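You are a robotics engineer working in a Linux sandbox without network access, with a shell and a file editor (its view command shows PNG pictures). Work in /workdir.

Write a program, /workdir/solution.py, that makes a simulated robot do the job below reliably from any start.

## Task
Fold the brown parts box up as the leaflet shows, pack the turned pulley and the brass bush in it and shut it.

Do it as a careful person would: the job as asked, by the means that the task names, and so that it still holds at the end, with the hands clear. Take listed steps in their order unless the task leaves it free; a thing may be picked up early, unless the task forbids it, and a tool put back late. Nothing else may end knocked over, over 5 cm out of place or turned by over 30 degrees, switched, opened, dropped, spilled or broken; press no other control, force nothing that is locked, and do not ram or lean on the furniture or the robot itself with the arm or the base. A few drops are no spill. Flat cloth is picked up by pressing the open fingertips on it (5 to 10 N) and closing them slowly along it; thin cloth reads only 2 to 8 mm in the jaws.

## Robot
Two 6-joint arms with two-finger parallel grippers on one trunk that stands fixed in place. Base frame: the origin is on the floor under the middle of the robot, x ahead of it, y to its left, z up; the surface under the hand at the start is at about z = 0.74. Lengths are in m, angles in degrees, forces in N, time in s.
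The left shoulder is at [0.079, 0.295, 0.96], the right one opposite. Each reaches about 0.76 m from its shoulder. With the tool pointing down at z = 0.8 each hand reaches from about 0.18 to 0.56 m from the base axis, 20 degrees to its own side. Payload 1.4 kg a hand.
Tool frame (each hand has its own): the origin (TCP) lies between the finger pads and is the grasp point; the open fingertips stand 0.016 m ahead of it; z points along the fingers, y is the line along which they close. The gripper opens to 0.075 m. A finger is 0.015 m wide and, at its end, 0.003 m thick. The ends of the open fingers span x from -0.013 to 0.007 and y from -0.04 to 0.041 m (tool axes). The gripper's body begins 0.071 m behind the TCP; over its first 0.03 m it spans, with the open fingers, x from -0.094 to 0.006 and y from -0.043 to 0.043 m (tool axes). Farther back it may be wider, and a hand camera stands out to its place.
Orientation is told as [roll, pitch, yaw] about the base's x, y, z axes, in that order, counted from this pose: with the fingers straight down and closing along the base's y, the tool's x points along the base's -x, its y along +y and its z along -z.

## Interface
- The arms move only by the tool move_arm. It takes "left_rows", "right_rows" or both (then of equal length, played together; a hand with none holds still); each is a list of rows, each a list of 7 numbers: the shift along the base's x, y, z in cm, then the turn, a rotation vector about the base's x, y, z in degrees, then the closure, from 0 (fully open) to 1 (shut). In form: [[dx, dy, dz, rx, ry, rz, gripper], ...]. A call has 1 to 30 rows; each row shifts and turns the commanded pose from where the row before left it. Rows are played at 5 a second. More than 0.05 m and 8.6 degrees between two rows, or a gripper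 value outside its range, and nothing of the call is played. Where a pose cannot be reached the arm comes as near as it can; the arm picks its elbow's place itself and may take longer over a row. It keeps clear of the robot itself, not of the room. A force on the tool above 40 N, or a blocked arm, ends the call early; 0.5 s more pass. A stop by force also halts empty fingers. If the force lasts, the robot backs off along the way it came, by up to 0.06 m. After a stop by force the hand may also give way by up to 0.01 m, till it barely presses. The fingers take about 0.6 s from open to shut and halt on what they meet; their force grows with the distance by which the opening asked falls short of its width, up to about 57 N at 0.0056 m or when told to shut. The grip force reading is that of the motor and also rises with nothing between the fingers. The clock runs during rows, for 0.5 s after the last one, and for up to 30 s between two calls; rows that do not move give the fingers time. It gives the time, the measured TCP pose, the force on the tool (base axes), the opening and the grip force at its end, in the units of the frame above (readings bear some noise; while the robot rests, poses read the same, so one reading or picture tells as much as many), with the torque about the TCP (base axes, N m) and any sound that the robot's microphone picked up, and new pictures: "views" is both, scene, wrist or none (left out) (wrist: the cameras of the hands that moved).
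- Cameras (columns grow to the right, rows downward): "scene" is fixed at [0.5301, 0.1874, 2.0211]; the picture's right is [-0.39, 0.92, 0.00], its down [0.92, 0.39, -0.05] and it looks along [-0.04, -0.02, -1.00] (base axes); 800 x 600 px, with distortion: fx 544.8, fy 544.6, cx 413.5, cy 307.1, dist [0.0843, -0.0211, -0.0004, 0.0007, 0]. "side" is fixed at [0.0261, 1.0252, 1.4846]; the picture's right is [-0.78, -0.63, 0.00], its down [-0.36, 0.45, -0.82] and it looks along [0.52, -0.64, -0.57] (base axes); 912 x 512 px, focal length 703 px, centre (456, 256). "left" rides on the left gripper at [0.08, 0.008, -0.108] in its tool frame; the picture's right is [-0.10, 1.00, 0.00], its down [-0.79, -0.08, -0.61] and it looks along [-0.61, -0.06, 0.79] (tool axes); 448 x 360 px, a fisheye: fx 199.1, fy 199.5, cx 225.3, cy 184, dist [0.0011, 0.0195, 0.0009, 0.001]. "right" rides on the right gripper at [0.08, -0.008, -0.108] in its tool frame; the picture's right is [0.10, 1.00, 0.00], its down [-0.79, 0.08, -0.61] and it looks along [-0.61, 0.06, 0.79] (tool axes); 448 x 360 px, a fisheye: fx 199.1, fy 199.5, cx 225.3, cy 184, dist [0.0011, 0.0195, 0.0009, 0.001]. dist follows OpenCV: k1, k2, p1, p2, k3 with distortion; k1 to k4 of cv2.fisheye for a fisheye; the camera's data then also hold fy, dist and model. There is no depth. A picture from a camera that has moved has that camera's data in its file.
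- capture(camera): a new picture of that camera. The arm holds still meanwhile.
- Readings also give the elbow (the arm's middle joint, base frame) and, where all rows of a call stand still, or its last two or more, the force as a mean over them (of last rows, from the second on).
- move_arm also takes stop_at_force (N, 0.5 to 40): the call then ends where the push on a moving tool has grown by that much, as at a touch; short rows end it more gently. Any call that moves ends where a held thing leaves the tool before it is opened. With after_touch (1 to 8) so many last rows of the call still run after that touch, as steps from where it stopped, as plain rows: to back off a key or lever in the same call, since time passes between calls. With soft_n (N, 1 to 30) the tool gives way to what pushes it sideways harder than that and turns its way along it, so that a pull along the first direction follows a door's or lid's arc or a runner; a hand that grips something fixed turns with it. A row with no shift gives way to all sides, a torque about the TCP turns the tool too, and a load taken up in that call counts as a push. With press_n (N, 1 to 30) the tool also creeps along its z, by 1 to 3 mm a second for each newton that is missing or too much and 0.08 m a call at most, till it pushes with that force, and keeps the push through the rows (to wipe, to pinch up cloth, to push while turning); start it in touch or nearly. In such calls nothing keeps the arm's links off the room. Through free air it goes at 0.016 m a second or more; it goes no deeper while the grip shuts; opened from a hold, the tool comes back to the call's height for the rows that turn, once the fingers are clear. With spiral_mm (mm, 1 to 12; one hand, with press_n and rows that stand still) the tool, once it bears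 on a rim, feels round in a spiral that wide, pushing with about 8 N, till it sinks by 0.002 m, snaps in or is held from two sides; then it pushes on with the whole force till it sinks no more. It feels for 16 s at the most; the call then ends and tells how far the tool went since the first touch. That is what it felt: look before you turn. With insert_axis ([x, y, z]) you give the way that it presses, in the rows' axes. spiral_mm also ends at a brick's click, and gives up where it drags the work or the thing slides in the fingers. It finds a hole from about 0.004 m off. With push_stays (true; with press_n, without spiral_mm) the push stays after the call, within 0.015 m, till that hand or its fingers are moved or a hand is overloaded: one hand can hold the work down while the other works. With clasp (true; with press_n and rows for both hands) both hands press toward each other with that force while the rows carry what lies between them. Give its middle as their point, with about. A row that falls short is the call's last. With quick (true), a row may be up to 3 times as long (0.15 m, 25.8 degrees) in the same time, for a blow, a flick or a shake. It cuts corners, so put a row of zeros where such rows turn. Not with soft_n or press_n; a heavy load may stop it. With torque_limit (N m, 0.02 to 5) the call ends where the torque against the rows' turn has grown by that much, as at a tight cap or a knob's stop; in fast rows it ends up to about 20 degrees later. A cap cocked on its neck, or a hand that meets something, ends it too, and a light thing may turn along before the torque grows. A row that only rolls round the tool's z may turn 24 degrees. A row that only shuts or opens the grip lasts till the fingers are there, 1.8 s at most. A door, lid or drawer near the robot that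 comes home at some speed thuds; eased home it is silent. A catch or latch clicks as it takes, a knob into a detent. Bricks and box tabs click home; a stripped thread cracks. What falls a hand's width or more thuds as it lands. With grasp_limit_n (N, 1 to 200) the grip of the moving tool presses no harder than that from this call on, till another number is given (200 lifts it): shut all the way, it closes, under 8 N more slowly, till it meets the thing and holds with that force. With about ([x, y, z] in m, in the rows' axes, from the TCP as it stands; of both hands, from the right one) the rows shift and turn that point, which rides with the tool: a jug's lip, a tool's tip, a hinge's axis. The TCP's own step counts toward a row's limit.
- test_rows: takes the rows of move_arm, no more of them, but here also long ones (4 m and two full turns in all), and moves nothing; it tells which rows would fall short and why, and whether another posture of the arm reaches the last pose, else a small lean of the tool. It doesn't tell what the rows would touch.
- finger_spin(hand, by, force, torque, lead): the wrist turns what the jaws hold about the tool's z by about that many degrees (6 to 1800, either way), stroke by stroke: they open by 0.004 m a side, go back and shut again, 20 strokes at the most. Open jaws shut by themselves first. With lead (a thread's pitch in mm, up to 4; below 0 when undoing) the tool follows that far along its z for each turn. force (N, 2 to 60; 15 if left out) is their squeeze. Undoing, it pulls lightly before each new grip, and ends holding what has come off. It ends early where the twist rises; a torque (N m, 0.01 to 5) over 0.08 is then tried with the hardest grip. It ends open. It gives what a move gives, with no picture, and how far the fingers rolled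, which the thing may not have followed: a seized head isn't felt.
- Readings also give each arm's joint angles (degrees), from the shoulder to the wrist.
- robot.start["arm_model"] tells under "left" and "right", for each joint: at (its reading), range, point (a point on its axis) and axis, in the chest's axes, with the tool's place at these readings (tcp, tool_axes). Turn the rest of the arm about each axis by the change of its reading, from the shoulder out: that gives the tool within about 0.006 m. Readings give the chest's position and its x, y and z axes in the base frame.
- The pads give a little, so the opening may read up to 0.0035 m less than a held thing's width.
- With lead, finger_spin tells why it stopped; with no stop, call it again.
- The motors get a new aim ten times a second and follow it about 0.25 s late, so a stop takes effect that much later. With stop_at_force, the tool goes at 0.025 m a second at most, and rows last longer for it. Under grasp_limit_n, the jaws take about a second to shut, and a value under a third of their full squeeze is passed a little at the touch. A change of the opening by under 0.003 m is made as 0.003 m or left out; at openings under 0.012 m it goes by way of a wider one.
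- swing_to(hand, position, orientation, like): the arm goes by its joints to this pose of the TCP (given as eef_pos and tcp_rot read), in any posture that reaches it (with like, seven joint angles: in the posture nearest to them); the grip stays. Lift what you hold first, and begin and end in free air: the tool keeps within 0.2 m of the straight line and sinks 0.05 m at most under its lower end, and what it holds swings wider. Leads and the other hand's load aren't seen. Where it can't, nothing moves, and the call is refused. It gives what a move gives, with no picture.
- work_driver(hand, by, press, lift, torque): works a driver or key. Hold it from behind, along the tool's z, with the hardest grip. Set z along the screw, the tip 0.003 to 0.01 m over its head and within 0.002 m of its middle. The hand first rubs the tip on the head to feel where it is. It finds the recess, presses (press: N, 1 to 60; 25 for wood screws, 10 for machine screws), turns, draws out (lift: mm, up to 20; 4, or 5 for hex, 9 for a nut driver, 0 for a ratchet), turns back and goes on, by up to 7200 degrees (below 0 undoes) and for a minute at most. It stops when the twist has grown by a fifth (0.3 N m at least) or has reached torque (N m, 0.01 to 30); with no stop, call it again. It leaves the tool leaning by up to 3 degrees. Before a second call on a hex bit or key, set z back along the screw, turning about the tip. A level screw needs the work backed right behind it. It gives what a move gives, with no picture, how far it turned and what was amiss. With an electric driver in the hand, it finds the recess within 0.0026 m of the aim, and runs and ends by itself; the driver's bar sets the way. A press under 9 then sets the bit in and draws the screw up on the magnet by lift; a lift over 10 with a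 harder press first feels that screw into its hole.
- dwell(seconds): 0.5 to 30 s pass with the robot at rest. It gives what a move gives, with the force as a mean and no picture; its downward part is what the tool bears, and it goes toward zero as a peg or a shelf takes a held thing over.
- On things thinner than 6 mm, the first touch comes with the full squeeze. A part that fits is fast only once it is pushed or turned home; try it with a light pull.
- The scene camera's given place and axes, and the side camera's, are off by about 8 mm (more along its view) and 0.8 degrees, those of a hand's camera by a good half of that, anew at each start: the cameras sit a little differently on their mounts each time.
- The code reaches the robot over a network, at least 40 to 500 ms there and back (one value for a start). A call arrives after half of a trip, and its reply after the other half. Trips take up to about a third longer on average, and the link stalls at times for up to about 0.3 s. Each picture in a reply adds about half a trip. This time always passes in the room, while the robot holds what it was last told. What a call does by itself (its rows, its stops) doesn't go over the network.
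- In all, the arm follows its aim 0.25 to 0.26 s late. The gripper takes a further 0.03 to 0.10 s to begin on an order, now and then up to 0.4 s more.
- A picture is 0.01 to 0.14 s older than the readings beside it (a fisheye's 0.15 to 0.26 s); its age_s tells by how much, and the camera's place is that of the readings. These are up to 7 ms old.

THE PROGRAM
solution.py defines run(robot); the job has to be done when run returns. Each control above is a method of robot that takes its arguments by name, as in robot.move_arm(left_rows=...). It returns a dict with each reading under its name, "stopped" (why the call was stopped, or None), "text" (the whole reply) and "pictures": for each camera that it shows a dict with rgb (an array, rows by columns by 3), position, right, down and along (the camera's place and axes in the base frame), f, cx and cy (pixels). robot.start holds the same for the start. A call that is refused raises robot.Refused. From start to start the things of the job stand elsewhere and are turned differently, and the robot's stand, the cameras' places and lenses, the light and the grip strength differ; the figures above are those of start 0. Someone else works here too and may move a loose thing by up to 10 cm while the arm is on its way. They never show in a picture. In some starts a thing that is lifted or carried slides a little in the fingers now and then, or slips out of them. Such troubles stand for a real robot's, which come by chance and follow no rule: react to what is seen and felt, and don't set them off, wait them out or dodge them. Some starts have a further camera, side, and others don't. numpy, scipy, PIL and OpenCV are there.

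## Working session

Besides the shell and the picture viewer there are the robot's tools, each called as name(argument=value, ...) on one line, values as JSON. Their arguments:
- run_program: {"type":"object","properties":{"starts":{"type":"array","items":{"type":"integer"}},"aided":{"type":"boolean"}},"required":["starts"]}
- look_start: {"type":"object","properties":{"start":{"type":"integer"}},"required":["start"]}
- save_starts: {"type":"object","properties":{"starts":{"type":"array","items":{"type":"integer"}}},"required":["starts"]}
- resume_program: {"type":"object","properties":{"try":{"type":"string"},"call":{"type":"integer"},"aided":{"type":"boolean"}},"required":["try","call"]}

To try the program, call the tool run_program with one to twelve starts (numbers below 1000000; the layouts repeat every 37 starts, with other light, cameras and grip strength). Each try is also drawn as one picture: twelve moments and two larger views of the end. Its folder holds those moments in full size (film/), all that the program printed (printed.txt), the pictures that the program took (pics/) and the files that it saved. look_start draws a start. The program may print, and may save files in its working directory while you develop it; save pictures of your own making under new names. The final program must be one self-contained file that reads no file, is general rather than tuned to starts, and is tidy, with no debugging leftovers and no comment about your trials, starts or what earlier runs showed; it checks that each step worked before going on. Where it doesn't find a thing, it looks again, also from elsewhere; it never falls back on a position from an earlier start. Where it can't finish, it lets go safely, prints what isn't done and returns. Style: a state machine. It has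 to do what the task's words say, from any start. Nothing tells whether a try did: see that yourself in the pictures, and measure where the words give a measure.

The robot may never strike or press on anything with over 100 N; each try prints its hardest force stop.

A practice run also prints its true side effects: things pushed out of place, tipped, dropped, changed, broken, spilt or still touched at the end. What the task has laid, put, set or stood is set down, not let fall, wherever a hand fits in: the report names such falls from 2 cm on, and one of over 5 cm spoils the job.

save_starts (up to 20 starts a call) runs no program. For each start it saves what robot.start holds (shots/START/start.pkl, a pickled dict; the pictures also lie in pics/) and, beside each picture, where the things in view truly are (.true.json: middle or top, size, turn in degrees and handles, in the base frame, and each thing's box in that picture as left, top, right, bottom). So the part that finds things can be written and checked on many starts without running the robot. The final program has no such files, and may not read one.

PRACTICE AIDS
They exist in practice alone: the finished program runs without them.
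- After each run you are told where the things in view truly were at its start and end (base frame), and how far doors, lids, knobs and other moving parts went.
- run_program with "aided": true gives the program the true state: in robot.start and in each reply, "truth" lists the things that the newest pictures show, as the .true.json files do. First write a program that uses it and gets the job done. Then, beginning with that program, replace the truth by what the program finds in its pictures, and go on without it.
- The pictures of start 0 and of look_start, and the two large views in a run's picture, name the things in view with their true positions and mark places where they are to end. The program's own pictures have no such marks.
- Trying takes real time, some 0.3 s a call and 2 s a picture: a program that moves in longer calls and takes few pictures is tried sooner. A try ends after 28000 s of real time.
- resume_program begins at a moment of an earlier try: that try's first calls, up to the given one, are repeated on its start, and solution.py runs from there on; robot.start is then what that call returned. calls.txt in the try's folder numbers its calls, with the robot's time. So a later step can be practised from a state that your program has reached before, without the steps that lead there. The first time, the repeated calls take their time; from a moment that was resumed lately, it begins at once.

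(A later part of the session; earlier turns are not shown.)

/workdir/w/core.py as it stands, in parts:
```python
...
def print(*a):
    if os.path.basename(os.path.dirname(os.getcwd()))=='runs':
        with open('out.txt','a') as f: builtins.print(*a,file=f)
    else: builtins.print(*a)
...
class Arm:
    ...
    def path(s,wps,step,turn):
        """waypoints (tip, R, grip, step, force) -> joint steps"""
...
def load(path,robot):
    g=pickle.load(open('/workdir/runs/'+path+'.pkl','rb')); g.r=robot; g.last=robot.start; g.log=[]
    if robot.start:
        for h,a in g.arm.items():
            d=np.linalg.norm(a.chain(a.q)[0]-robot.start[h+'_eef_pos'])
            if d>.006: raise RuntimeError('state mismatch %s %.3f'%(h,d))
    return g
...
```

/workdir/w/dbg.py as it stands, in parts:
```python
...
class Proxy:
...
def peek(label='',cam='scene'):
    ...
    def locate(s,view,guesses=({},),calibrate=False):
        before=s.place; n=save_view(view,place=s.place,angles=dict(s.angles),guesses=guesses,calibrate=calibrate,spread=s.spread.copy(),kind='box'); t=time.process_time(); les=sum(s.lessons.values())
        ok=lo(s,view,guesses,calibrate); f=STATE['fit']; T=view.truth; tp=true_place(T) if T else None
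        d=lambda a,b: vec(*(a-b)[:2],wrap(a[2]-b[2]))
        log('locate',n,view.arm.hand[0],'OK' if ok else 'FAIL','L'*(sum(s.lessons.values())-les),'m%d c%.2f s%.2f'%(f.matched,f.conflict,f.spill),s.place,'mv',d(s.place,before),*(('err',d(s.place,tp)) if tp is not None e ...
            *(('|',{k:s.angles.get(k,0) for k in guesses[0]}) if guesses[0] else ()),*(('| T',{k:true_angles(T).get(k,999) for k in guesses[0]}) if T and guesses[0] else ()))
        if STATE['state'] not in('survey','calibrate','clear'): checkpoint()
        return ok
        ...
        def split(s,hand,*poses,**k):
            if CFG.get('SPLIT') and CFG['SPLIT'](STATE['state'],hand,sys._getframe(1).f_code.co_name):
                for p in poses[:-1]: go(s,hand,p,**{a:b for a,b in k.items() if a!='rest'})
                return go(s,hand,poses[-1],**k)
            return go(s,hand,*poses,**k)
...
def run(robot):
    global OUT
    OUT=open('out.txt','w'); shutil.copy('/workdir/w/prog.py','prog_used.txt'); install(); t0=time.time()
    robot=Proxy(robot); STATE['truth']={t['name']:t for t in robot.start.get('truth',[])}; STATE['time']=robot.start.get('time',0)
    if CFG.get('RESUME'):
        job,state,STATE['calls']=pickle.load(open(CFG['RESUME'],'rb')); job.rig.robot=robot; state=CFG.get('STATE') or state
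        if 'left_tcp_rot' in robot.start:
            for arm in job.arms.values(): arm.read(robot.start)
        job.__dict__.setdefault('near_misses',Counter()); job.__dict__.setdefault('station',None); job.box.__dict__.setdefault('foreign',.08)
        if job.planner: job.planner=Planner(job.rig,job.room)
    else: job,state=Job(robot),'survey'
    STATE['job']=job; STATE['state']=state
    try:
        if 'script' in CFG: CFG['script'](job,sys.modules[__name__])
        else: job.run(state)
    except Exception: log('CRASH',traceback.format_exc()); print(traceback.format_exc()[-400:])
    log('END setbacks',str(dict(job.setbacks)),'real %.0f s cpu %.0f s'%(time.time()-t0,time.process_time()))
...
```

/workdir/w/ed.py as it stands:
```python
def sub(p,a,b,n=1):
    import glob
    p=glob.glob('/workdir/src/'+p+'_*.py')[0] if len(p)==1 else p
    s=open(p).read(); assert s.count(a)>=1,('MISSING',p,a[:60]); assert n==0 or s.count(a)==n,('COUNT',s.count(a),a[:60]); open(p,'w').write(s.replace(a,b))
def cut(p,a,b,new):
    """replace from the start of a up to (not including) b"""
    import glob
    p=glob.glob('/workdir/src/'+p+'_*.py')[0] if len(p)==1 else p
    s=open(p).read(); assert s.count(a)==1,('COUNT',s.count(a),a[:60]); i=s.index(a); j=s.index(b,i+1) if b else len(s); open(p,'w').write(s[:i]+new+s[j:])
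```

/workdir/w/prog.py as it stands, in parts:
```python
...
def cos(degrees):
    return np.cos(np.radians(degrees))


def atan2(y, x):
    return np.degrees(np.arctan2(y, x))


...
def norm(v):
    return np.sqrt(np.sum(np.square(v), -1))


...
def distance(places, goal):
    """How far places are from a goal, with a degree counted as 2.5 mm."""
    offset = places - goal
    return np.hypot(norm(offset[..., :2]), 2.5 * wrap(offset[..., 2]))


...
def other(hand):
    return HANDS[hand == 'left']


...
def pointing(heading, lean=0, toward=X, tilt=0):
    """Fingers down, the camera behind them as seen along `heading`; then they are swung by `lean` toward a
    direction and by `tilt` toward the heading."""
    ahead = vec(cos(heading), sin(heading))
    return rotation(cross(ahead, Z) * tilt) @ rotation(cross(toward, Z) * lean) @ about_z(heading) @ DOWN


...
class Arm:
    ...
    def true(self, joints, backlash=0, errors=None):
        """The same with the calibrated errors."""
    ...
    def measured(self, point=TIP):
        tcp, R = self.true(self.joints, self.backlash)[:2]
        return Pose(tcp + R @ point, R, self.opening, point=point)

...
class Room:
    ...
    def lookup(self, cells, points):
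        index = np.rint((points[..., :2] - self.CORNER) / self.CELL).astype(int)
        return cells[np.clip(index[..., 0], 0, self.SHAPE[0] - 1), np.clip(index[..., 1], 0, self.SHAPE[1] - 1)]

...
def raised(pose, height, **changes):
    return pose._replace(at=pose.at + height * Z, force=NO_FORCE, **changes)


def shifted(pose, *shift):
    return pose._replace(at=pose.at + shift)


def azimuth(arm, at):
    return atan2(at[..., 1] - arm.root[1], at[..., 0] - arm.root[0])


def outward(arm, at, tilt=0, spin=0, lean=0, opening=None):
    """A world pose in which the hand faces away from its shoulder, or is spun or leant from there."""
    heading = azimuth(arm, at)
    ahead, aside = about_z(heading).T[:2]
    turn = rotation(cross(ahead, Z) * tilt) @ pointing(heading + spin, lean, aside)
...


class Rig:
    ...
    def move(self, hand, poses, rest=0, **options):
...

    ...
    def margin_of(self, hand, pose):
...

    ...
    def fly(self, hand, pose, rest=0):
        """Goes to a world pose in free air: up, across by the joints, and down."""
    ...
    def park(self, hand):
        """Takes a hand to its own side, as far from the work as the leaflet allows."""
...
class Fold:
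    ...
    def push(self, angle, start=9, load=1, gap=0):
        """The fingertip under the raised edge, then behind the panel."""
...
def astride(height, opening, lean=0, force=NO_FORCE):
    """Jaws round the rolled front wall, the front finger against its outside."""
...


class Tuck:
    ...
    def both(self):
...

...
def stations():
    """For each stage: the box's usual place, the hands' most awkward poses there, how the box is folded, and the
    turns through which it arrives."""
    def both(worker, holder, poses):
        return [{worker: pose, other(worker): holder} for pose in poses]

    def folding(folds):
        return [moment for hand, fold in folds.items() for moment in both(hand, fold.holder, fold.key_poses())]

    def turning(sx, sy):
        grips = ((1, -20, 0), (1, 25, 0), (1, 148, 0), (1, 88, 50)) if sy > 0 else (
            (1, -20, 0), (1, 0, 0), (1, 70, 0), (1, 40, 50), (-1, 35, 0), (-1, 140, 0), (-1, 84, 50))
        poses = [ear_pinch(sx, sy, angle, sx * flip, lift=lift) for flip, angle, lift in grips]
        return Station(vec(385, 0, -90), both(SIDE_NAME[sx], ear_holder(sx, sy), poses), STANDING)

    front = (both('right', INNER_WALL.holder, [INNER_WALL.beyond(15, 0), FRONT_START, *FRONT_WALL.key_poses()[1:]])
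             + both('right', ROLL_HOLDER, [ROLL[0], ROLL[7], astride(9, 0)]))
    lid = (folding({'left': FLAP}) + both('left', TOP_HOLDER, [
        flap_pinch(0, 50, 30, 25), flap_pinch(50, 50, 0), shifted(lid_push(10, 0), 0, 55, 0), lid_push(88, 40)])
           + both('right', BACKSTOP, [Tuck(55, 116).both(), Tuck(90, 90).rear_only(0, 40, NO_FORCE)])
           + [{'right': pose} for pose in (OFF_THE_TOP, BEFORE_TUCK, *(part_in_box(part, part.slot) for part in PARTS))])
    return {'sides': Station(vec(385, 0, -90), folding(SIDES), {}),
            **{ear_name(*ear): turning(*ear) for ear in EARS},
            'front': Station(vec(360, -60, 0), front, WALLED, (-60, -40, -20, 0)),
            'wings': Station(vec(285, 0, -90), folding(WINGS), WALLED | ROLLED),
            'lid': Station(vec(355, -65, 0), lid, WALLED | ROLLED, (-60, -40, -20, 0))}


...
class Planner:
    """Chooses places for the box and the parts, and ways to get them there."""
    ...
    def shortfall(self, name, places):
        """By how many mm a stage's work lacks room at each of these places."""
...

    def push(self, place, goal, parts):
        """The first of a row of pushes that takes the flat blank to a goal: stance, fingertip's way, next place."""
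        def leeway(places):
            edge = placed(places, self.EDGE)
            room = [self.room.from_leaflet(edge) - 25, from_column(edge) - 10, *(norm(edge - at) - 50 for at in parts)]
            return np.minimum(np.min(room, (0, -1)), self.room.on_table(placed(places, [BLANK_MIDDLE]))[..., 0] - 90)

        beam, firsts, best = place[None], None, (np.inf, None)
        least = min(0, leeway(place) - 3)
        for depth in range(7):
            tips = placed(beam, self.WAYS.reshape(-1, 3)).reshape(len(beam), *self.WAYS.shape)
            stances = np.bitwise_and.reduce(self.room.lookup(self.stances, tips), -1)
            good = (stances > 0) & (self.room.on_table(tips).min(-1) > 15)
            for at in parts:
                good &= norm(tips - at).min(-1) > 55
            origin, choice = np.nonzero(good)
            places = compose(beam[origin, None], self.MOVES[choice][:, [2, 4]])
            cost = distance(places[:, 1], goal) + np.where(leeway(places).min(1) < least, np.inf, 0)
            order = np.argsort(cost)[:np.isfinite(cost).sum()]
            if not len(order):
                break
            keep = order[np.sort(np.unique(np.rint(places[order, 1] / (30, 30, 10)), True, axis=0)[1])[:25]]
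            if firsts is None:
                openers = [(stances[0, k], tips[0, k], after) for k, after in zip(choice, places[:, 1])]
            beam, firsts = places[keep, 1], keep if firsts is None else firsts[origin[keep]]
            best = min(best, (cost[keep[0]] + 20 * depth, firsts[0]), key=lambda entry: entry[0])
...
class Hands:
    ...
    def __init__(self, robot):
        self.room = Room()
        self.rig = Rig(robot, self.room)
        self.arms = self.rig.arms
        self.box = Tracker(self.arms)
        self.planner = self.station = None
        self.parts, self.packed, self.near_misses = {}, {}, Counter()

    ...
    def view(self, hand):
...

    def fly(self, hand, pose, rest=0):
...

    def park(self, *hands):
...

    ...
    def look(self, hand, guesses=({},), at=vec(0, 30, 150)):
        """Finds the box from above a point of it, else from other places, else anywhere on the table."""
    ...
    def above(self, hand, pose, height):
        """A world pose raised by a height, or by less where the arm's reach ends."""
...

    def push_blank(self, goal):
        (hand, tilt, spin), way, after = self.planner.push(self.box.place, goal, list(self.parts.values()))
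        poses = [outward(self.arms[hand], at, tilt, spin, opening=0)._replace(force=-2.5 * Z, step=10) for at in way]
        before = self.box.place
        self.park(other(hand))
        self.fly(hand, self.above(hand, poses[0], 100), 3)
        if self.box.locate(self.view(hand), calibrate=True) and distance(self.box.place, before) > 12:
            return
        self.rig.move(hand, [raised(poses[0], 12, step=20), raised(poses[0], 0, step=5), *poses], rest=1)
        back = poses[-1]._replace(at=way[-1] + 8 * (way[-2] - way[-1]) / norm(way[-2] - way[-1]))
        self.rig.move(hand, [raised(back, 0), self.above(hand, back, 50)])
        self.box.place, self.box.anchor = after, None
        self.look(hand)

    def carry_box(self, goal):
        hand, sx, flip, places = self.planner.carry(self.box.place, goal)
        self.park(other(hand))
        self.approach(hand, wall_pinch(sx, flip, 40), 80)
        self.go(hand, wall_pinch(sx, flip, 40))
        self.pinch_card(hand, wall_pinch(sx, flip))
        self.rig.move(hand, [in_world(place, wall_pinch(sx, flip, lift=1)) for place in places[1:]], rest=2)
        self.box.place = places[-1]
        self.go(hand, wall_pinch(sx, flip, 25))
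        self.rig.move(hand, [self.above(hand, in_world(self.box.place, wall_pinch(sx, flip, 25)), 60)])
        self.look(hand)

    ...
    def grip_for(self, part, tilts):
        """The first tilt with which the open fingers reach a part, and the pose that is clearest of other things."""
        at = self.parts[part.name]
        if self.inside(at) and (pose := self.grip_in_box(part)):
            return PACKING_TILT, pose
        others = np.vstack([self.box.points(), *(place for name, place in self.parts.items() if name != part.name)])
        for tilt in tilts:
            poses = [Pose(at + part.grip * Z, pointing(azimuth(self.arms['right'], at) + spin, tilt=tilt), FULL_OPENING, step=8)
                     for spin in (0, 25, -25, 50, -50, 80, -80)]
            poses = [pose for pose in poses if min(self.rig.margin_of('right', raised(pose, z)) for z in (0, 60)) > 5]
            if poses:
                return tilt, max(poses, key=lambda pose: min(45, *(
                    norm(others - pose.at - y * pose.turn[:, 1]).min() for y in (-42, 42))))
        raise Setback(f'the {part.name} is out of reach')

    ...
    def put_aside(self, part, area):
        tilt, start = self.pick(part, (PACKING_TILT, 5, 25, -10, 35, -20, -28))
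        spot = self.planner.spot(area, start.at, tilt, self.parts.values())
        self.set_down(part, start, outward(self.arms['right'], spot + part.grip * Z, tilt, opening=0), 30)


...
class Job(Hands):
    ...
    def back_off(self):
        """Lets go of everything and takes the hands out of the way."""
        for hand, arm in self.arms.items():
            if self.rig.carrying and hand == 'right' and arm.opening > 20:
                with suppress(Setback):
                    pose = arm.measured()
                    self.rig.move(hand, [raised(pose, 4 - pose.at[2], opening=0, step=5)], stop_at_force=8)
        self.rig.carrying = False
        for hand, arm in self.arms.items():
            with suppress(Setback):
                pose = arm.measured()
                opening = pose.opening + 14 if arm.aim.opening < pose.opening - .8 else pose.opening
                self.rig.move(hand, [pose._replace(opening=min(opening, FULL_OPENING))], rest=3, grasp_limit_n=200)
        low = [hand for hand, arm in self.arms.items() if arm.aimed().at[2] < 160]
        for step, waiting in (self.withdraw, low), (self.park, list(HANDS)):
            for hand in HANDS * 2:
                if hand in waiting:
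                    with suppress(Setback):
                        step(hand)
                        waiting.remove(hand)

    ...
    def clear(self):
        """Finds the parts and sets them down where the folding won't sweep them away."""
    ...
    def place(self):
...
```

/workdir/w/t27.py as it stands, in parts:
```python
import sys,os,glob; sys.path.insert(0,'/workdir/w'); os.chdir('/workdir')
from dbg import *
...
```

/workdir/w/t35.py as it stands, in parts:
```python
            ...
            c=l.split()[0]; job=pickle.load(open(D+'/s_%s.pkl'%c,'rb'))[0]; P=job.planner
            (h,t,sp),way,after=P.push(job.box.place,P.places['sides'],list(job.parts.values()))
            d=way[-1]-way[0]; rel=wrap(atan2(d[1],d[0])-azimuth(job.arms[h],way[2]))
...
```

```bash
cd /workdir && cat src/d_track.py; ls shots | wc -l; python3 - <<'E'
import json,glob,numpy as np
for s in range(37):
    f=glob.glob(f'shots/{s}/pics/*scene*.true.json')
    if not f: continue
    T=json.load(open(f[0])); T=T if isinstance(T,list) else T.get('things',T)
    d={t['name']:t for t in T}
    o=[]
    for n in ('turned pulley','brass bush'):
        if n in d:
            c=np.array(d[n]['centre'][:2])*1e3; o.append('%s %4.0f %4.0f R%3.0f L%3.0f'%(n[-4:],*c,np.hypot(*(c-(79,-295))),np.hypot(*(c-(79,295)))))
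    print(s,*o,sep=' | ')
E
```

```text
class Tracker:
    """Where the box is and how it is folded. The flat blank also serves to calibrate the arms."""

    LOOSE = np.array([20., 20, 5])
    NEARBY = grid(span(132, 12), span(132, 12), span(30, 5))
    CLOSE = grid(span(8, 4), span(8, 4), span(3, 1.5))
    ANYWHERE = grid(np.arange(200, 640, 20), np.arange(-260, 420, 20), np.arange(-180, 180, 8))

    def __init__(self, arms):
        self.arms, self.place, self.angles = arms, None, {}
        self.spread = np.diag(np.r_[Arm.ERROR_SPREAD, Arm.ERROR_SPREAD, self.LOOSE] ** 2)
        self.anchor, self.lessons, self.foreign = None, Counter(), .08

    def search(self, views):
        """The likeliest places of the box on the whole table, each turned another way."""
        guess = vec(400, 100, -90) if self.place is None else self.place
        scores = sum(np.maximum(match_places(view, self.ANYWHERE, guess, self.angles), -.2) for view in views)
        places = []
        for place in self.ANYWHERE[np.argsort(-scores)[:2000]]:
            if all(abs(wrap(place[2] - known[2])) > 30 for known in places):
                places.append(place)
        return places[:3]

    def predict(self, arm, place):
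        """The hand camera in the box frame, how it changes with the unknowns, and its scatter between views."""
        def camera(x):
            return in_box_frame(place + x[-3:], arm.camera(arm.joints, arm.backlash, arm.errors + x[:-3]))

        count = len(arm.errors)
        first = HANDS.index(arm.hand) * count
        now, H = camera(np.zeros(count + 3)), np.zeros((6, len(self.spread)))
        for column, nudge in zip([*range(first, first + count), -3, -2, -1], .01 * np.eye(count + 3)):
            H[:, column] = camera_change(now, camera(nudge)) / .01
        joints = H[:, first:first + 6]
        return now, H, joints @ joints.T * .06 ** 2 + np.diag([.3] * 3 + [.05] * 3) ** 2

    def likeliest(self, view, place, guesses):
        """The guess at the hinges whose outline covers the most card and the least table, and its score."""
        scores = [Outline(view, in_box_frame(place, view.camera), {**self.angles, **guess}).support()
                  - 1.5 * sum(abs(angle - self.angles.get(name, 0)) for name, angle in guess.items()) for guess in guesses]
        return guesses[np.argmax(scores)], max(scores)

    def roughly(self, view, guesses):
        """The likeliest place and guess, sought from the expected hinges and from the expected place."""
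        found = []
        for guess in {}, self.likeliest(view, self.place, guesses)[0]:
            place = self.place
            for offsets in self.NEARBY, self.CLOSE:
                scores = match_places(view, place + offsets, place, {**self.angles, **guess})
                place = place + offsets[np.argmax(scores - 1e-4 * distance(offsets, 0))]
            found.append((place, *self.likeliest(view, place, guesses)))
            if not guesses[0]:
                break
        return max(found, key=lambda entry: entry[2])[:2]

    def locate(self, view, guesses=({},), calibrate=False):
        """Updates the place, and the hinges for which angles are guessed. False if the box doesn't show."""
        arm, (place, guess) = view.arm, self.roughly(view, guesses)
        camera, H, scatter = self.predict(arm, place)
        angles = {**self.angles, **guess}
        spread = H[:, :-3] @ self.spread[:-3, :-3] @ H[:, :-3].T + H[:, -3:] * self.LOOSE ** 2 @ H[:, -3:].T + scatter
        doubts = {**{name: 2 for name, angle in angles.items() if angle > 15}, **dict.fromkeys(guess, 8)}
        fit = fit_edges(view, camera, spread, angles, doubts, (16, 12, 8, 5, 3, 3) if calibrate else (8, 6, 4, 3, 3))
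        if fit.matched < 40 or fit.conflict > self.foreign or fit.spill > .15:
            return False
        self.place = place + self.LOOSE ** 2 * (H[:, -3:].T @ np.linalg.solve(spread, fit.change))
        self.angles.update({name: fit.angles[name] for name in guess})
        if not calibrate:
            self.anchor = None
        elif fit.matched > 90:
            self.learn(arm, (camera[0] + fit.change[:3], camera[1] @ rotation(fit.change[3:])), fit.spread[:6, :6])
        return True

    def learn(self, arm, seen, seen_spread):
        """A Kalman step on both arms' errors and the place where the blank has been lying."""
        for moved in self.anchor is None, True:
            if moved:
                self.anchor = self.place
                self.spread[-3:], self.spread[:, -3:] = 0, 0
                self.spread[-3:, -3:] = np.diag(self.LOOSE ** 2)
            camera, H, scatter = self.predict(arm, self.anchor)
            surprise, S = camera_change(camera, seen), H @ self.spread @ H.T + scatter + seen_spread
            if surprise @ np.linalg.solve(S, surprise) < 45:
                gain = self.spread @ H.T @ np.linalg.inv(S)
                self.spread -= gain @ S @ gain.T
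                change = gain @ surprise
                for hand, part in zip(HANDS, np.split(change[:-3], 2)):
                    self.arms[hand].errors += part
                self.place = self.anchor = self.anchor + change[-3:]
                self.lessons[arm.hand] += 1
                return

    def points(self):
        return placed(self.place, card_points(self.angles))


def between(ranges, step=4):
    """Guesses for hinges, from their lowest and highest angles."""
    return [dict(zip(ranges, angles)) for angles in product(*(range(low, high + 1, step) for low, high in ranges.values()))]


def camera_change(before, after):
    return np.r_[after[0] - before[0], turn_of(before[1].T @ after[1])]


# ---------------------------------------------------------------- the parts and the room

Part = namedtuple('Part', 'name height grip width flange bore rings chroma slot')
PARTS = (Part('pulley', 17, 4, 54.5, 54.5, 3, (8, 12), (-.12, .09), vec(-36, 3)),
         Part('bush', 18, 8.5, 37, 46.5, 7, (15, 17), (.17, 1), vec(30, 3)))
PACKING_TILT = 15


def find_part(view, part, middle, reach, allowed):
    """Looks for the part's dark bore in a ring of its metal. Gives its place and how clearly it shows."""
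    def metal_at(radius, angle):
        return np.roll(metal, (round(radius * cos(angle) / cell), round(radius * sin(angle) / cell)), (0, 1))

    cell, offsets = 1.5, span(reach + 24, 1.5)
    points = grid(offsets, offsets, [0]) + vec(*middle[:2], part.height)
    colours = sample(view.rgb, view.project(points)).reshape(len(offsets), len(offsets), 3)
    colours = cv2.GaussianBlur(colours, (0, 0), .8)
    light = colours.mean(2)
    metal = light * ((chroma(colours) > part.chroma[0]) & (chroma(colours) < part.chroma[1]))
    rays = [np.max([metal_at(radius, angle) for radius in part.rings], 0) for angle in range(0, 360, 20)]
    ring = np.percentile(rays, (0, 50), 0).reshape(2, -1)
    bore = cv2.GaussianBlur(light, (0, 0), part.bore / cell / 2).ravel()
    clarity = np.sqrt(np.maximum((ring - bore) / (ring + .1), 0).prod(0))
    clarity *= (abs(points - vec(*middle[:2]))[:, :2].max(1) <= reach) & allowed(points)
    best = np.argmax(clarity)
    darkness = np.maximum(ring[0, best] - light.ravel(), 0) * (norm(points - points[best]) < 2 * part.bore) + 1e-9
    return (darkness @ points / darkness.sum()) * (1, 1, 0), clarity[best]


class Room:
    """A map of the table: how far its top goes and where the leaflet stands."""

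    CELL, CORNER, SHAPE, LEAFLET_HEIGHT = 10, np.array([100, -750]), (80, 165), 270

    def __init__(self):
        self.cells = np.c_[grid(*map(np.arange, self.SHAPE)) * self.CELL + self.CORNER, np.zeros(np.prod(self.SHAPE))]
        self.inside, self.apart = np.full(self.SHAPE, 100.), np.full(self.SHAPE, 500.)

    def draw(self, views, box_place):
        def disc(mm):
            return cv2.getStructuringElement(cv2.MORPH_ELLIPSE, (mm // self.CELL,) * 2)

        bare, paper = np.zeros((2,) + self.SHAPE, np.uint8)
        for view in views:
            colours = sample(view.rgb, view.project(self.cells[:, None] + grid(span(3, 3), span(3, 3), [0])))
            light, green = colours.mean(2), colours[..., 1] / (colours.sum(2) + .01) - 1 / 3
            grey = (abs(chroma(colours).mean(1)) < .03) & (abs(green.mean(1)) < .015) & (np.ptp(light, axis=1) < .2)
            grey &= (light.mean(1) > .62) & (light.mean(1) < 1.3)
            bare += cv2.morphologyEx(grey.reshape(self.SHAPE).astype(np.uint8), cv2.MORPH_OPEN, disc(50))
            paper |= ((light.max(1) > 1.05) & (chroma(colours).min(1) < .1) & ~grey).reshape(self.SHAPE)
        card = on_blank(BLANK, (self.cells - vec(*box_place[:2])) @ about_z(box_place[2])).reshape(self.SHAPE) >= 0
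        pieces = ndimage.label(bare | cv2.dilate(card.astype(np.uint8), disc(90)))[0]
        sightings = bare * (pieces == np.bincount(pieces[card]).argmax()) + 2 * card
        top = cv2.fillConvexPoly(np.zeros(self.SHAPE, np.uint8), cv2.convexHull(np.argwhere(sightings)[:, ::-1]), 1)
        self.inside = ndimage.distance_transform_edt(np.pad(top, 1))[1:-1, 1:-1] * self.CELL
        hidden = cv2.morphologyEx((sightings < 2) & cv2.dilate(paper, disc(70)), cv2.MORPH_OPEN, disc(70))
        pieces, count = ndimage.label(hidden & top)
        sizes = ndimage.sum(paper, pieces, range(1, count + 1))
        if count and max(sizes) * self.CELL ** 2 > 80 * 80:
            self.apart = ndimage.distance_transform_edt(pieces != 1 + np.argmax(sizes)) * self.CELL

    def lookup(self, cells, points):
        index = np.rint((points[..., :2] - self.CORNER) / self.CELL).astype(int)
        return cells[np.clip(index[..., 0], 0, self.SHAPE[0] - 1), np.clip(index[..., 1], 0, self.SHAPE[1] - 1)]

    def on_table(self, points):
        """How far points are from the table's edges."""
        return self.lookup(self.inside, points)

    def from_leaflet(self, points):
        """How far points are from the leaflet, which leans away from the robot."""
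        above = np.maximum(points[..., 2] - self.LEAFLET_HEIGHT, 0)
        return np.hypot(self.lookup(self.apart, points - .2 * (points[..., 2] - above)[..., None] * X), above)

    def gap(self, balls):
        return (self.from_leaflet(balls) - RADII).min(-1)


40
0 | lley  380  -16 R410 L433 | bush  573  -73 R542 L616
1 | lley  302 -200 R242 L543 | bush  331 -103 R317 L471
2 | lley  274 -133 R254 L470 | bush  373   22 R432 L401
3 | lley  317 -143 R282 L498 | bush  520 -128 R472 L611
4 | lley  367 -119 R338 L504 | bush  269  -33 R324 L379
5 | lley  353  -94 R340 L476 | bush  314 -290 R235 L630
6 | lley  374 -161 R324 L543 | bush  284 -160 R245 L499
7 | lley  348 -205 R284 L568 | bush  485 -154 R430 L605
8 | lley  265 -180 R219 L510 | bush  368  -83 R358 L476
9 | lley  337 -215 R270 L572 | bush  198 -162 R178 L472
10 | lley  417 -137 R373 L549 | bush  460 -230 R387 L649
11 | lley  592 -205 R521 L716 | bush  383 -175 R327 L560
12 | lley  329  -44 R354 L421 | bush  440 -135 R395 L561
13 | lley  217 -124 R220 L441 | bush  335 -186 R278 L545
14 | lley  331  -37 R361 L417 | bush  403   58 R479 L401
15 | lley  362 -155 R316 L532 | bush  475 -172 R415 L612
16 | lley  385 -191 R323 L574 | bush  486 -216 R415 L653
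17 | lley  326 -145 R289 L505 | bush  472 -188 R407 L623
18 | lley  253  -77 R279 L411 | bush  377 -155 R329 L540
19 | lley  277 -172 R233 L507 | bush  293  -33 R338 L392
20 | lley  287 -131 R265 L474 | bush  555 -190 R487 L680
21 | lley  282   94 R439 L286 | bush  407 -105 R379 L517
22 | lley  388 -257 R311 L633 | bush  432 -122 R393 L546
23 | lley  270 -162 R233 L495 | bush  367 -254 R291 L620
24 | lley  186  -29 R287 L341 | bush  392  -62 R390 L475
25 | lley  283   55 R405 L315 | bush  397  -66 R392 L481
26 | lley  343  -65 R350 L446 | bush  540 -121 R493 L621
27 | lley  409 -234 R336 L623 | bush  380  -61 R381 L466
28 | lley  290  -90 R294 L439 | bush  258   99 R433 L265
29 | lley  439 -313 R360 L707 | bush  318 -257 R242 L602
30 | lley  321 -117 R300 L478 | bush  229  -40 R296 L367
31 | lley  574  -65 R546 L612 | bush  435 -119 R397 L546
32 | lley  266 -115 R260 L451 | bush  244 -220 R181 L541
33 | lley  448  -17 R462 L483 | bush  287   11 R370 L352
34 | lley  583  -33 R568 L601 | bush  368  -65 R369 L462
35 | lley  222   -9 R320 L336 | bush  395  -88 R378 L497
36 | lley  420 -154 R369 L564 | bush  281 -181 R232 L517
```

```bash
cd /workdir && cat w/t27.py | head -40; cat w/ed.py; cat > /tmp/e1.py <<'E'
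import sys; sys.path.insert(0,'/workdir/w')
from ed import *
# 1 resync
sub('j',"""        for step, waiting in (self.withdraw, low), (self.park, list(HANDS)):
""","""        for step, waiting in (self.withdraw, low), (self.rig.resync, list(HANDS)), (self.park, list(HANDS)):
""")
# 3 larger tilts
sub('h',"(PACKING_TILT, 5, 25, -10, 35, -20, -28)","(PACKING_TILT, 5, 25, -10, 35, -20, -28, 42, 48)")
sub('h',"""            poses = [Pose(at + part.grip * Z, pointing(azimuth(self.arms['right'], at) + spin, tilt=tilt), FULL_OPENING, step=8)
                     for spin in (0, 25, -25, 50, -50, 80, -80)]
""","""            turns = [pointing(azimuth(self.arms['right'], at) + spin, tilt=tilt) for spin in (0, 25, -25, 50, -50, 80, -80)]
            poses = [Pose(at + vec(*5 * turn[:2, 2], part.grip), turn, FULL_OPENING, step=8) for turn in turns]
""")
# 4 holder
sub('g',"""             + both('right', ROLL_HOLDER, [ROLL[0], ROLL[7], astride(9, 0)]))""",
"""             + both('right', ROLL_HOLDER, [ROLL[0], ROLL[7], astride(9, 0)]) + [{'left': shifted(ROLL_HOLDER, -35, 0, 0)}])""")
E
python3 /tmp/e1.py && ./build && ls runs | tail -30
```

```text
import sys,os,glob; sys.path.insert(0,'/workdir/w'); os.chdir('/workdir')
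from dbg import *
import geo
ims=[]
for a in sys.argv[1:]:
    r_,s=a.split('_'); D='runs/%03d_start%s'%(int(r_),s)
    cs=sorted(int(os.path.basename(p)[2:-4]) for p in glob.glob(D+'/s_*'))
    job,st,_=pickle.load(open(D+'/s_%d.pkl'%cs[2],'rb')); r=job.room; old=r.apart<1; r.draw([v.refresh() for v in job.views],job.box.place)
    im=np.zeros(r.SHAPE+(3,),np.uint8); im[r.inside>0]=110; im[r.apart<1]=(255,190,190); im[(r.apart<1)&old]=255; im=cv2.resize(im,None,fx=2.5,fy=2.5,interpolation=0)
    px=lambda p:(int((p[1]+755)*.25),int((p[0]-95)*.25))
    T=geo.things(int(s)%37)
    for n,t in T.items():
        if 'leaflet' in n or 'sheet' in n or 'instruc' in n:
            c=np.array(t['centre'])*1e3; sz=np.array(t['size'])*1e3
            P=placed(np.r_[c[:2],t['yaw']],np.array([(-1,-1,0),(1,-1,0),(1,1,0),(-1,1,0)])*sz/2); cv2.polylines(im,[np.array([px(p) for p in P])],True,(0,0,255))
    for p in job.box.points(): cv2.circle(im,px(p),1,(40,120,200),-1)
    for p in job.parts.values(): cv2.circle(im,px(p),6,(0,255,255),-1)
    print(a,{k:(list(map(int,v)),round(job.planner.shortfall(k,v[None])[0])) for k,v in Planner(job.rig,r).places.items() if distance(v,STATIONS[k].usual)>1})
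    ims.append(cv2.putText(im,a,(5,20),0,.7,(0,255,0),2))
while len(ims)%4: ims.append(ims[0]*0)
cv2.imwrite('/tmp/v.png',np.vstack([np.hstack(ims[i:i+4]) for i in range(0,len(ims),4)]))
def sub(p,a,b,n=1):
    import glob
    p=glob.glob('/workdir/src/'+p+'_*.py')[0] if len(p)==1 else p
    s=open(p).read(); assert s.count(a)>=1,('MISSING',p,a[:60]); assert n==0 or s.count(a)==n,('COUNT',s.count(a),a[:60]); open(p,'w').write(s.replace(a,b))
def cut(p,a,b,new):
    """replace from the start of a up to (not including) b"""
    import glob
    p=glob.glob('/workdir/src/'+p+'_*.py')[0] if len(p)==1 else p
    s=open(p).read(); assert s.count(a)==1,('COUNT',s.count(a),a[:60]); i=s.index(a); j=s.index(b,i+1) if b else len(s); open(p,'w').write(s[:i]+new+s[j:])
087_start2
087_start5
087_start9
088_start1011
089_start1011
089_start13
089_start24
089_start29
089_start31
089_start34
090_start0
091_start11
091_start14
091_start24
091_start29
091_start32
091_start34
092_start11
093_start11
094_start11
095_start0
095_start12
095_start14
095_start22
095_start29
095_start34
095_start4
095_start6
095_start7
095_start8
```

```bash
cd /workdir && python3 w/t27.py 95_14 95_34 95_22 95_29 95_0 95_6 87_2 91_32 2>&1 | tail -12; python3 w/t35.py 95_29 95_6 95_0 95_12 95_14 95_22 95_34 95_4 95_7 95_8 2>&1 | tail -60
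```

```text
95_29 {'sides': ([365, -40, -90], 0), 'right front ear': ([385, -20, -90], 0), 'left back ear': ([365, -20, -90], 0), 'front': ([360, -80, 0], 0), 'wings': ([265, -60, -100], 1), 'lid': ([355, -145, 10], 5)}
95_0 {'left back ear': ([385, 0, -80], 0)}
95_6 {}
87_2 {}
Traceback (most recent call last):
  File "/workdir/w/t27.py", line 18, in <module>
    print(a,{k:(list(map(int,v)),round(job.planner.shortfall(k,v[None])[0])) for k,v in Planner(job.rig,r).places.items() if distance(v,STATIONS[k].usual)>1})
                                       ~~~~~~~~~~~~~~~~~~~~~^^^^^^^^^^^
  File "/workdir/w/prog.py", line 1268, in shortfall
    *(45 - distance(places, place) for place in self.shunned[name]))
                                                ^^^^^^^^^^^^
AttributeError: 'Planner' object has no attribute 'shunned'
95_29 64 l 18 0 at [553.  86.] len 52 dir -129 pred [-25. -20.   4.] miss 19.2 6.9 -6.4
95_29 71 r 35 0 at [ 611. -228.] len 138 dir 64 pred [-13.  22.  21.] STOP
95_29 84 l 35 0 at [633.  58.] len 51 dir -174 pred [-20.  -5.   6.] miss 20.9 6.1 -5.8
95_6 64 l 18 65 at [598. 117.] len 89 dir -127 pred [-55. -44.   3.] miss 7.3 3.6 -0.3
95_6 71 r 35 0 at [ 560. -207.] len 138 dir 51 pred [ 3. 20. 23.] STOP
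95_12 64 l 0 -65 at [538. 303.] len 187 dir -124 pred [ -58. -148.   22.] miss 0.6 3.6 -5.2
95_14 79 l 0 0 at [434. 500.] len 51 dir -119 pred [-12. -21.  -5.] miss -1.7 1.7 2.6
95_14 86 l 0 -65 at [307. 487.] len 187 dir -63 pred [ 17. -21. -32.] miss -1.7 -10.9 2.4
95_14 94 l -22 0 at [233. 364.] len 139 dir -69 pred [  56. -107.    1.] miss -20.6 0.6 -6.1
95_14 101 l -22 0 at [242. 244.] len 89 dir -39 pred [ 41. -58.   3.] miss -11.4 -1.0 -3.7
95_14 108 l 0 65 at [414. 202.] len 138 dir -19 pred [ 35. -16. -25.] miss -3.1 -5.6 5.8
95_22 70 l 35 -65 at [690. 117.] len 186 dir -121 pred [-95. -22. -33.] miss -5.2 -7.5 9.1
95_22 78 l 35 0 at [556. 314.] len 185 dir -82 pred [-63. -74. -29.] miss 36.1 33.5 19.7
95_22 86 r 0 0 at [ 450. -130.] len 138 dir 144 pred [-47.  22. -22.] miss -4.0 7.6 3.1
95_22 93 l 0 0 at [297. 326.] len 187 dir -29 pred [ 28. -56. -30.] miss 10.5 2.8 3.0
95_22 101 l 18 0 at [451. 260.] len 186 dir -35 pred [ 21. -30. -33.] miss 1.8 -8.8 9.1
95_34 64 l 0 0 at [301. 281.] len 186 dir -78 pred [-28. -51.  36.] miss 16.3 -1.7 -4.6
95_34 72 l 0 0 at [282. 127.] len 186 dir -22 pred [  2. -58.  36.] miss 16.1 4.0 -4.8
95_34 80 l 18 0 at [602. 247.] len 187 dir -178 pred [-78. -21.  33.] miss -4.0 -6.9 -2.9
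95_34 88 r 35 0 at [ 585. -166.] len 184 dir 64 pred [-57.  63.  27.] miss 18.4 -12.7 -13.0
95_34 96 r 0 65 at [353. -58.] len 138 dir -32 pred [ 39. -13.  25.] miss -0.7 14.1 -1.2
95_34 103 l 0 0 at [414. 314.] len 187 dir -121 pred [ -19. -109.   31.] miss 2.0 -11.2 -5.2
95_34 111 r 35 0 at [631. -84.] len 53 dir 67 pred [-3.  7.  7.] miss 0.5 1.3 -3.1
95_4 67 l 0 -65 at [445. 350.] len 187 dir -136 pred [ -32. -114.   29.] miss -11.8 -4.0 -3.7
95_4 75 l 0 0 at [288. 236.] len 88 dir -73 pred [ 14. -55.  10.] miss 0.3 4.2 -2.0
95_7 64 l 0 -65 at [514. 283.] len 187 dir -128 pred [ -49. -126.   28.] miss -4.2 -0.0 -4.7
95_8 64 l 0 0 at [508. 313.] len 187 dir -127 pred [ -38. -130.   28.] miss 5.5 3.3 -4.5
95_8 72 l 18 0 at [550. 172.] len 52 dir -126 pred [-21. -24.   4.] miss 18.9 13.0 -6.1
```

```bash
cd /workdir && cat w/cfg_full.py; ls w/; grep -n "push_blank" -A3 runs/095_start8/out.txt | head -20; sed -n 70,82p runs/095_start8/calls.txt | cut -c1-200; cat > w/cfg.py <<'E'
TRACE='push_blank'.split()
RESUME='/workdir/runs/095_start8/s_72.pkl'
def script(job,dbg):
    from prog import outward,raised,Z,norm
    import numpy as np
    s=job
    (hand, tilt, spin), way, after = s.planner.push(s.box.place, s.planner.places['sides'], list(s.parts.values()))
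    dbg.log(hand,tilt,spin,way[0],way[-1],after-s.box.place)
    poses = [outward(s.arms[hand], at, tilt, spin, opening=0)._replace(force=-2.5 * Z, step=10) for at in way]
    s.fly(hand, s.above(hand, poses[0], 100), 3)
    dbg.peek('start','scene')
    for p in [raised(poses[0], 12, step=20), raised(poses[0], 0, step=5), *poses]:
        s.rig.move(hand,[p],rest=1)
        dbg.log(p.at,'miss',s.arms[hand].measured().at-p.at,'F',np.array(dbg.STATE['reply'][hand+'_contact_force']))
        dbg.peek('',hand)
E
```

```text
TRACE='push_blank carry_box poke fold_over turn_ear pick set_down back_off raise_back_wall tuck seat_tabs'.split()
PEEK='poke turn_ear fold_over raise_back_wall set_down seat_tabs tuck'.split()
CAM='scene'
MAXSET=3
__pycache__
blank0.png
cal10.pkl
cam.py
cf2.py
cf3.py
cf4.py
cfg.py
cfg_coll.py
cfg_full.py
collfit.py
core.py
dbg.py
dry.py
dry2.py
dry3.py
dryall
ed.py
fit.py
geo.py
leaf0.png
lib.py
m.png
o
oo
ops.py
prog.py
rect.py
reg.py
scenes0.png
scenes1.png
scenes2.png
scenes3.png
sm
sv.py
t1.py
t10.py
t11.py
t12.py
t2.py
t20.py
t21.py
t21b.py
t22.py
t23.py
t24.py
t25.py
t26.py
t27.py
t28.py
t3.py
t30.py
t31.py
t32.py
t33.py
t34.py
t35.py
t36.py
t4.py
t5.py
t6.py
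t7.py
t8.py
t9.py
top.py
top0.png
top1.png
36:  64  138.3 push_blank [385.0 0.0 -90.0]
37-  67  143.0  locate v26 l OK L m170 c0.01 s0.00 [448.4 145.7 -121.0] mv [-1.8 -4.8 -0.5] err [-2.6 3.7 0.4]
38-  72  156.1  locate v27 l OK  m185 c0.01 s0.00 [417.5 23.6 -96.8] mv [5.5 3.3 -4.5] err [0.5 4.6 0.9]
39:  72  156.1 push_blank [385.0 0.0 -90.0]
40-  75  160.6  locate v28 l OK L m150 c0.01 s0.00 [416.3 23.1 -97.1] mv [-1.2 -0.5 -0.3] err [-0.7 4.1 0.6]
41-  79  169.6  locate v29 l OK  m182 c0.01 s0.00 [415.5 12.3 -98.5] mv [18.9 13.0 -6.1] err [2.5 6.3 1.3]
42-  82  174.6 locate v30 l OK L m137 c0.01 s0.00 [413.6 10.5 -99.1] mv [-1.8 -1.8 -0.6] err [0.6 4.5 0.7]
70 153.6 s move_arm
71 156.1 s move_arm
72 156.2 s capture
73 157.7 s move_arm
74 160.6 s move_arm
75 160.8 s capture
76 165.4 s move_arm
77 167.3 s move_arm
78 169.6 s move_arm
79 169.8 s capture
80 171.2 s move_arm
81 174.6 s move_arm
82 174.8 s capture
```

resume_program(try="095_start8", call=72, aided=true)

```text
start 8: the program ran to its end; ended at 180 s after 18 calls; force stops 0; side effects: pk box left back ear is still touched; picture: runs/096_start8/film.png
truly, at the start (base frame, m): brown parts box middle [0.451, 0.142, 0.741], turned -121.0 degrees; turned pulley middle [0.265, -0.18, 0.748], turned -165.0 degrees; brown parts box inside top [0.453, 0.141, 0.743], turned -121.0 degrees; brass bush middle [0.368, -0.083, 0.749], turned -101.0 degrees; brown parts box inner wall middle [0.319, 0.222, 0.741], turned to -0.0 degrees (shut 90.0, open 0.0); brown parts box wall top middle [0.346, 0.206, 0.741], turned to -0.0 degrees (shut 90.0, open 0.0); brown parts box right front ear middle [0.314, 0.084, 0.741], turned to -0.0 degrees (shut 90.0, open 0.0); brown parts box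 front wall middle [0.374, 0.189, 0.741], turned to -0.0 degrees (shut 90.0, open 0.0); brown parts box right side middle [0.388, 0.039, 0.741], turned to -0.0 degrees (shut 90.0, open 0.0); brown parts box right back ear middle [0.463, -0.007, 0.741], turned to 0.0 degrees (shut 90.0, open 0.0); brown parts box left front ear middle [0.439, 0.29, 0.741], turned to -0.0 degrees (shut 90.0, open 0.0); brown parts box left side middle [0.514, 0.245, 0.741], turned to -0.0 degrees (shut 90.0, open 0.0); brown parts box back wall middle [0.529, 0.094, 0.741], turned to -0.0 degrees (shut 90.0, open 0.0); brown parts box right lid wing middle [0.548, -0.044, 0.741], turned to 0.0 degrees (shut 90.0, open 0.0); brown parts box left back ear middle [0.589, 0.199, 0.741], turned to 0.0 degrees (shut 90.0, open 0.0); brown parts box lid middle [0.602, 0.05, 0.741], turned to -0.0 degrees (shut 90.0, open 0.0)
truly, at the end (base frame, m): brown parts box middle [0.413, 0.006, 0.742], turned -100.0 degrees; turned pulley middle [0.32, -0.362, 0.748], turned 126.0 degrees; brown parts box inside top [0.415, 0.006, 0.743], turned -100.0 degrees; brass bush middle [0.532, -0.247, 0.749], turned -130.0 degrees; brown parts box left back ear middle [0.52, 0.11, 0.742], turned to 0.0 degrees (shut 90.0, open 0.0); brown parts box left side middle [0.434, 0.125, 0.742], turned to -0.0 degrees (shut 90.0, open 0.0); brown parts box left lid wing middle [0.608, 0.082, 0.742], turned to 0.0 degrees (shut 90.0, open 0.0); brown parts box back wall middle [0.503, -0.009, 0.742], turned to 0.0 degrees (shut 90.0, open 0.0); brown parts box left front ear middle [0.347, 0.139, 0.742], turned to 0.1 degrees (shut 90.0, open 0.0); brown parts box lid middle [0.587, -0.023, 0.742], turned to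 0.0 degrees (shut 90.0, open 0.0); brown parts box front wall middle [0.324, 0.021, 0.742], turned to -0.0 degrees (shut 90.0, open 0.0); brown parts box lid flap middle [0.667, -0.037, 0.742], turned to 0.0 degrees (shut 90.0, open 0.0); brown parts box wall top middle [0.292, 0.027, 0.742], turned to 0.0 degrees (shut 90.0, open 0.0); brown parts box right back ear middle [0.48, -0.127, 0.742], turned to 0.0 degrees (shut 90.0, open 0.0); brown parts box inner wall middle [0.261, 0.032, 0.742], turned to 0.0 degrees (shut 90.0, open 0.0); brown parts box right lid wing middle [0.572, -0.13, 0.742], turned to 0.0 degrees (shut 90.0, open 0.0)
truly, parts that move: brown parts box inner wall turns from 90 (shut) to 0 (open) degrees: -0 at the start, -0 to -0 on the way, 0 at the end; brown parts box wall top turns from 90 (shut) to 0 (open) degrees: -0 at the start, -0 to -0 on the way, 0 at the end; brown parts box right front ear turns from 90 (shut) to 0 (open) degrees: -0 at the start, -0 to 0.1 on the way, 0.1 at the end; brown parts box front wall turns from 90 (shut) to 0 (open) degrees: -0 at the start, -0 to -0 on the way, -0 at the end; brown parts box right side turns from 90 (shut) to 0 (open) degrees: -0 at the start, -0 to -0 on the way, 0 at the end; brown parts box right back ear turns from 90 (shut) to 0 (open) degrees: 0 at the start, 0 to 0 on the way, 0 at the end; brown parts box left front ear turns from 90 (shut) to 0 (open) degrees: -0 at the start, -0 to 0.1 on the way, 0.1 at the end; brown parts box left side turns from 90 (shut) to 0 (open) degrees: -0 at the start, -0 to -0 on the way, -0 at the end
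```

```bash
cd /workdir && cat runs/096_start8/out.txt; ls runs/096_start8/pics
```

```text
  72  156.2 left 18 0 [549.7 171.7 0.0] [507.4 140.8 0.0] [-20.9 -24.3 4.4]
  74  167.0 TRUE start [417.0 19.0 -97.7]  
  75  169.2 [549.7 171.7 12.0] miss [0.4 3.8 2.5] F [1.3 0.7 0.0]
  76  169.2 TRUE    
  77  171.0 [549.7 171.7 0.0] miss [1.5 3.5 3.9] F [0.5 0.2 0.8]
  78  171.0 TRUE    
  79  172.4 [549.7 171.7 0.0] miss [0.3 3.8 1.6] F [0.3 -0.4 6.4]
  80  172.4 TRUE    
  81  173.9 [538.9 156.1 0.0] miss [10.3 17.4 2.4] F [4.4 0.9 1.8]
  82  173.9 TRUE    
  83  175.3 [530.9 152.5 0.0] miss [12.6 15.0 2.3] F [4.1 1.2 1.8]
  84  175.3 TRUE    
  85  176.7 [523.0 148.8 0.0] miss [15.4 13.7 2.4] F [5.3 0.1 1.4]
  86  176.7 TRUE    
  87  178.1 [515.2 144.8 0.0] miss [11.9 6.8 2.4] F [2.3 0.5 1.6]
  88  178.1 TRUE  [415.0 12.0 -99.1]  
  89  179.4 [507.4 140.8 0.0] miss [6.1 4.7 2.3] F [3.1 -0.5 1.7]
  90  179.4 TRUE  [413.0 6.0 -99.6]  
  90  179.4 END setbacks {} real 18 s cpu 8 s
092_left.json
092_left.png
095_scene.json
095_scene.png
097_left.json
097_left.png
099_left.json
099_left.png
101_left.json
101_left.png
103_left.json
103_left.png
105_left.json
105_left.png
108_left.json
108_left.png
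110_left.json
110_left.png
112_left.json
112_left.png
```

```bash
cd /workdir && cat > /tmp/e2.py <<'E'
import sys; sys.path.insert(0,'/workdir/w')
from ed import *
sub('g',"""    def push(self, place, goal, parts):
        \"\"\"The first of a row of pushes that takes the flat blank to a goal: stance, fingertip's way, next place.\"\"\"
""","""    def stances_for(self, ways):
        \"\"\"The stances, as bits, that can push along these ways. Fingers that point along their way would dig in.\"\"\"
        bits = np.bitwise_and.reduce(self.room.lookup(self.stances, ways), -1)
        course = ways[..., -1, :] - ways[..., 0, :]
        outward_share = {hand: cos(atan2(course[..., 1], course[..., 0]) - azimuth(arm, ways.mean(-2)))
                         for hand, arm in self.rig.arms.items()}
        for bit, (hand, tilt, _) in enumerate(self.STANCES):
            bits &= ~((tilt * outward_share[hand] > 10) << bit)
        return bits

    def push(self, place, goal, parts, futile):
        \"\"\"The first of a row of pushes that takes the flat blank to a goal: stance, fingertip's way, next place.\"\"\"
""")
sub('g',"""            stances = np.bitwise_and.reduce(self.room.lookup(self.stances, tips), -1)
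""","""            stances = self.stances_for(tips)
""")
sub('g',"""                good &= norm(tips - at).min(-1) > 55
""","""                good &= norm(tips - at).min(-1) > 55
            for at in futile:
                good &= norm(tips[..., 0, :] - at) > 25
""")
cut('h',"    def push_blank(self, goal):","    def carry_box",'''    def push_blank(self, goal):
        before = self.box.place
        (hand, tilt, spin), way, after = self.planner.push(before, goal, list(self.parts.values()), self.futile)
        poses = [outward(self.arms[hand], at, tilt, spin, opening=0)._replace(force=-2.5 * Z, step=10) for at in way]
        self.park(other(hand))
        self.fly(hand, self.above(hand, poses[0], 100), 3)
        if self.box.locate(self.view(hand), calibrate=True) and distance(self.box.place, before) > 12:
            return
        self.futile.append(way[0])
        self.rig.move(hand, [raised(poses[0], 12, step=20), raised(poses[0], 0, step=5), *poses], rest=1)
        course = (way[-1] - way[-2]) / norm(way[-1] - way[-2])
        lag = np.clip((way[-1] - self.arms[hand].measured().at) @ course, 0, 25)
        if self.rig.margin_of(hand, farther := shifted(poses[-1], *lag * course)) > 5 < lag:
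            self.rig.move(hand, [farther], rest=1)
        back = shifted(poses[-1], *-8 * course)
        self.rig.move(hand, [raised(back, 0), self.above(hand, back, 50)])
        self.box.place, self.box.anchor = after, None
        self.look(hand)
        if distance(self.box.place, before) > .4 * distance(after, before):
            self.futile.clear()

''')
sub('h',"self.parts, self.packed, self.near_misses = {}, {}, Counter()","self.parts, self.packed, self.near_misses, self.futile = {}, {}, Counter(), []")
sub('/workdir/w/t32.py',"list(job.parts.values()))","list(job.parts.values()),[])")
sub('/workdir/w/t35.py',"list(job.parts.values()))","list(job.parts.values()),[])")
sub('/workdir/w/t27.py',"round(job.planner.shortfall(k,v[None])[0])) for k,v in Planner(job.rig,r).places.items()","round(P_.shortfall(k,v[None])[0])) for P_ in [Planner(job.rig,r)] for k,v in P_.places.items()")
sub('/workdir/w/dbg.py',"job.__dict__.setdefault('station',None);","job.__dict__.setdefault('station',None); job.__dict__.setdefault('futile',[]);")
E
python3 /tmp/e2.py && ./build && cp w/cfg_full.py w/cfg.py && python3 w/t27.py 95_14 95_34 95_22 91_32 91_24 89_31 2>&1 | tail; python3 w/t32.py 95_29 95_6 95_0 95_12 95_14 95_22 95_34 95_4 95_8 91_32 91_24 91_11 89_31 2>&1 | cut -c1-260
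```

```text
95_14 {'front': ([380, -20, 10], 0)}
95_34 {'sides': ([385, 20, -80], 0), 'left back ear': ([405, 40, -80], 0), 'front': ([400, 0, 20], 0), 'lid': ([355, -45, 0], 0)}
95_22 {}
91_32 {'left back ear': ([365, 0, -90], 0), 'wings': ([265, -40, -100], 1)}
91_24 {'left back ear': ([365, 0, -90], 0)}
89_31 {}
95_29 [ 394.  -34. -108.] 1 l18/0[ 368.  -53. -104.] 6s
95_29 [ 394.  -34. -108.] 1 l18/0[ 372.  -50. -105.] 7s
95_6 [ 423.   19. -116.] 2 l0/0[399. -66. -95.] r0/0[384.  -3. -92.] 8s
95_6 [ 423.   19. -116.] 2 l0/0[ 402.  -54. -101.] r0/0[395.   2. -98.] 9s
Traceback (most recent call last):
  File "/workdir/w/t32.py", line 7, in <module>
    c=[l.split()[0] for l in open(D+'/out.txt') if '===== place' in l][0]
      ~~~~~~~~~~~~~~~~~~~~~~~~~~~~~~~~~~~~~~~~~~~~~~~~~~~~~~~~~~~~~~~~^^^
IndexError: list index out of range
```

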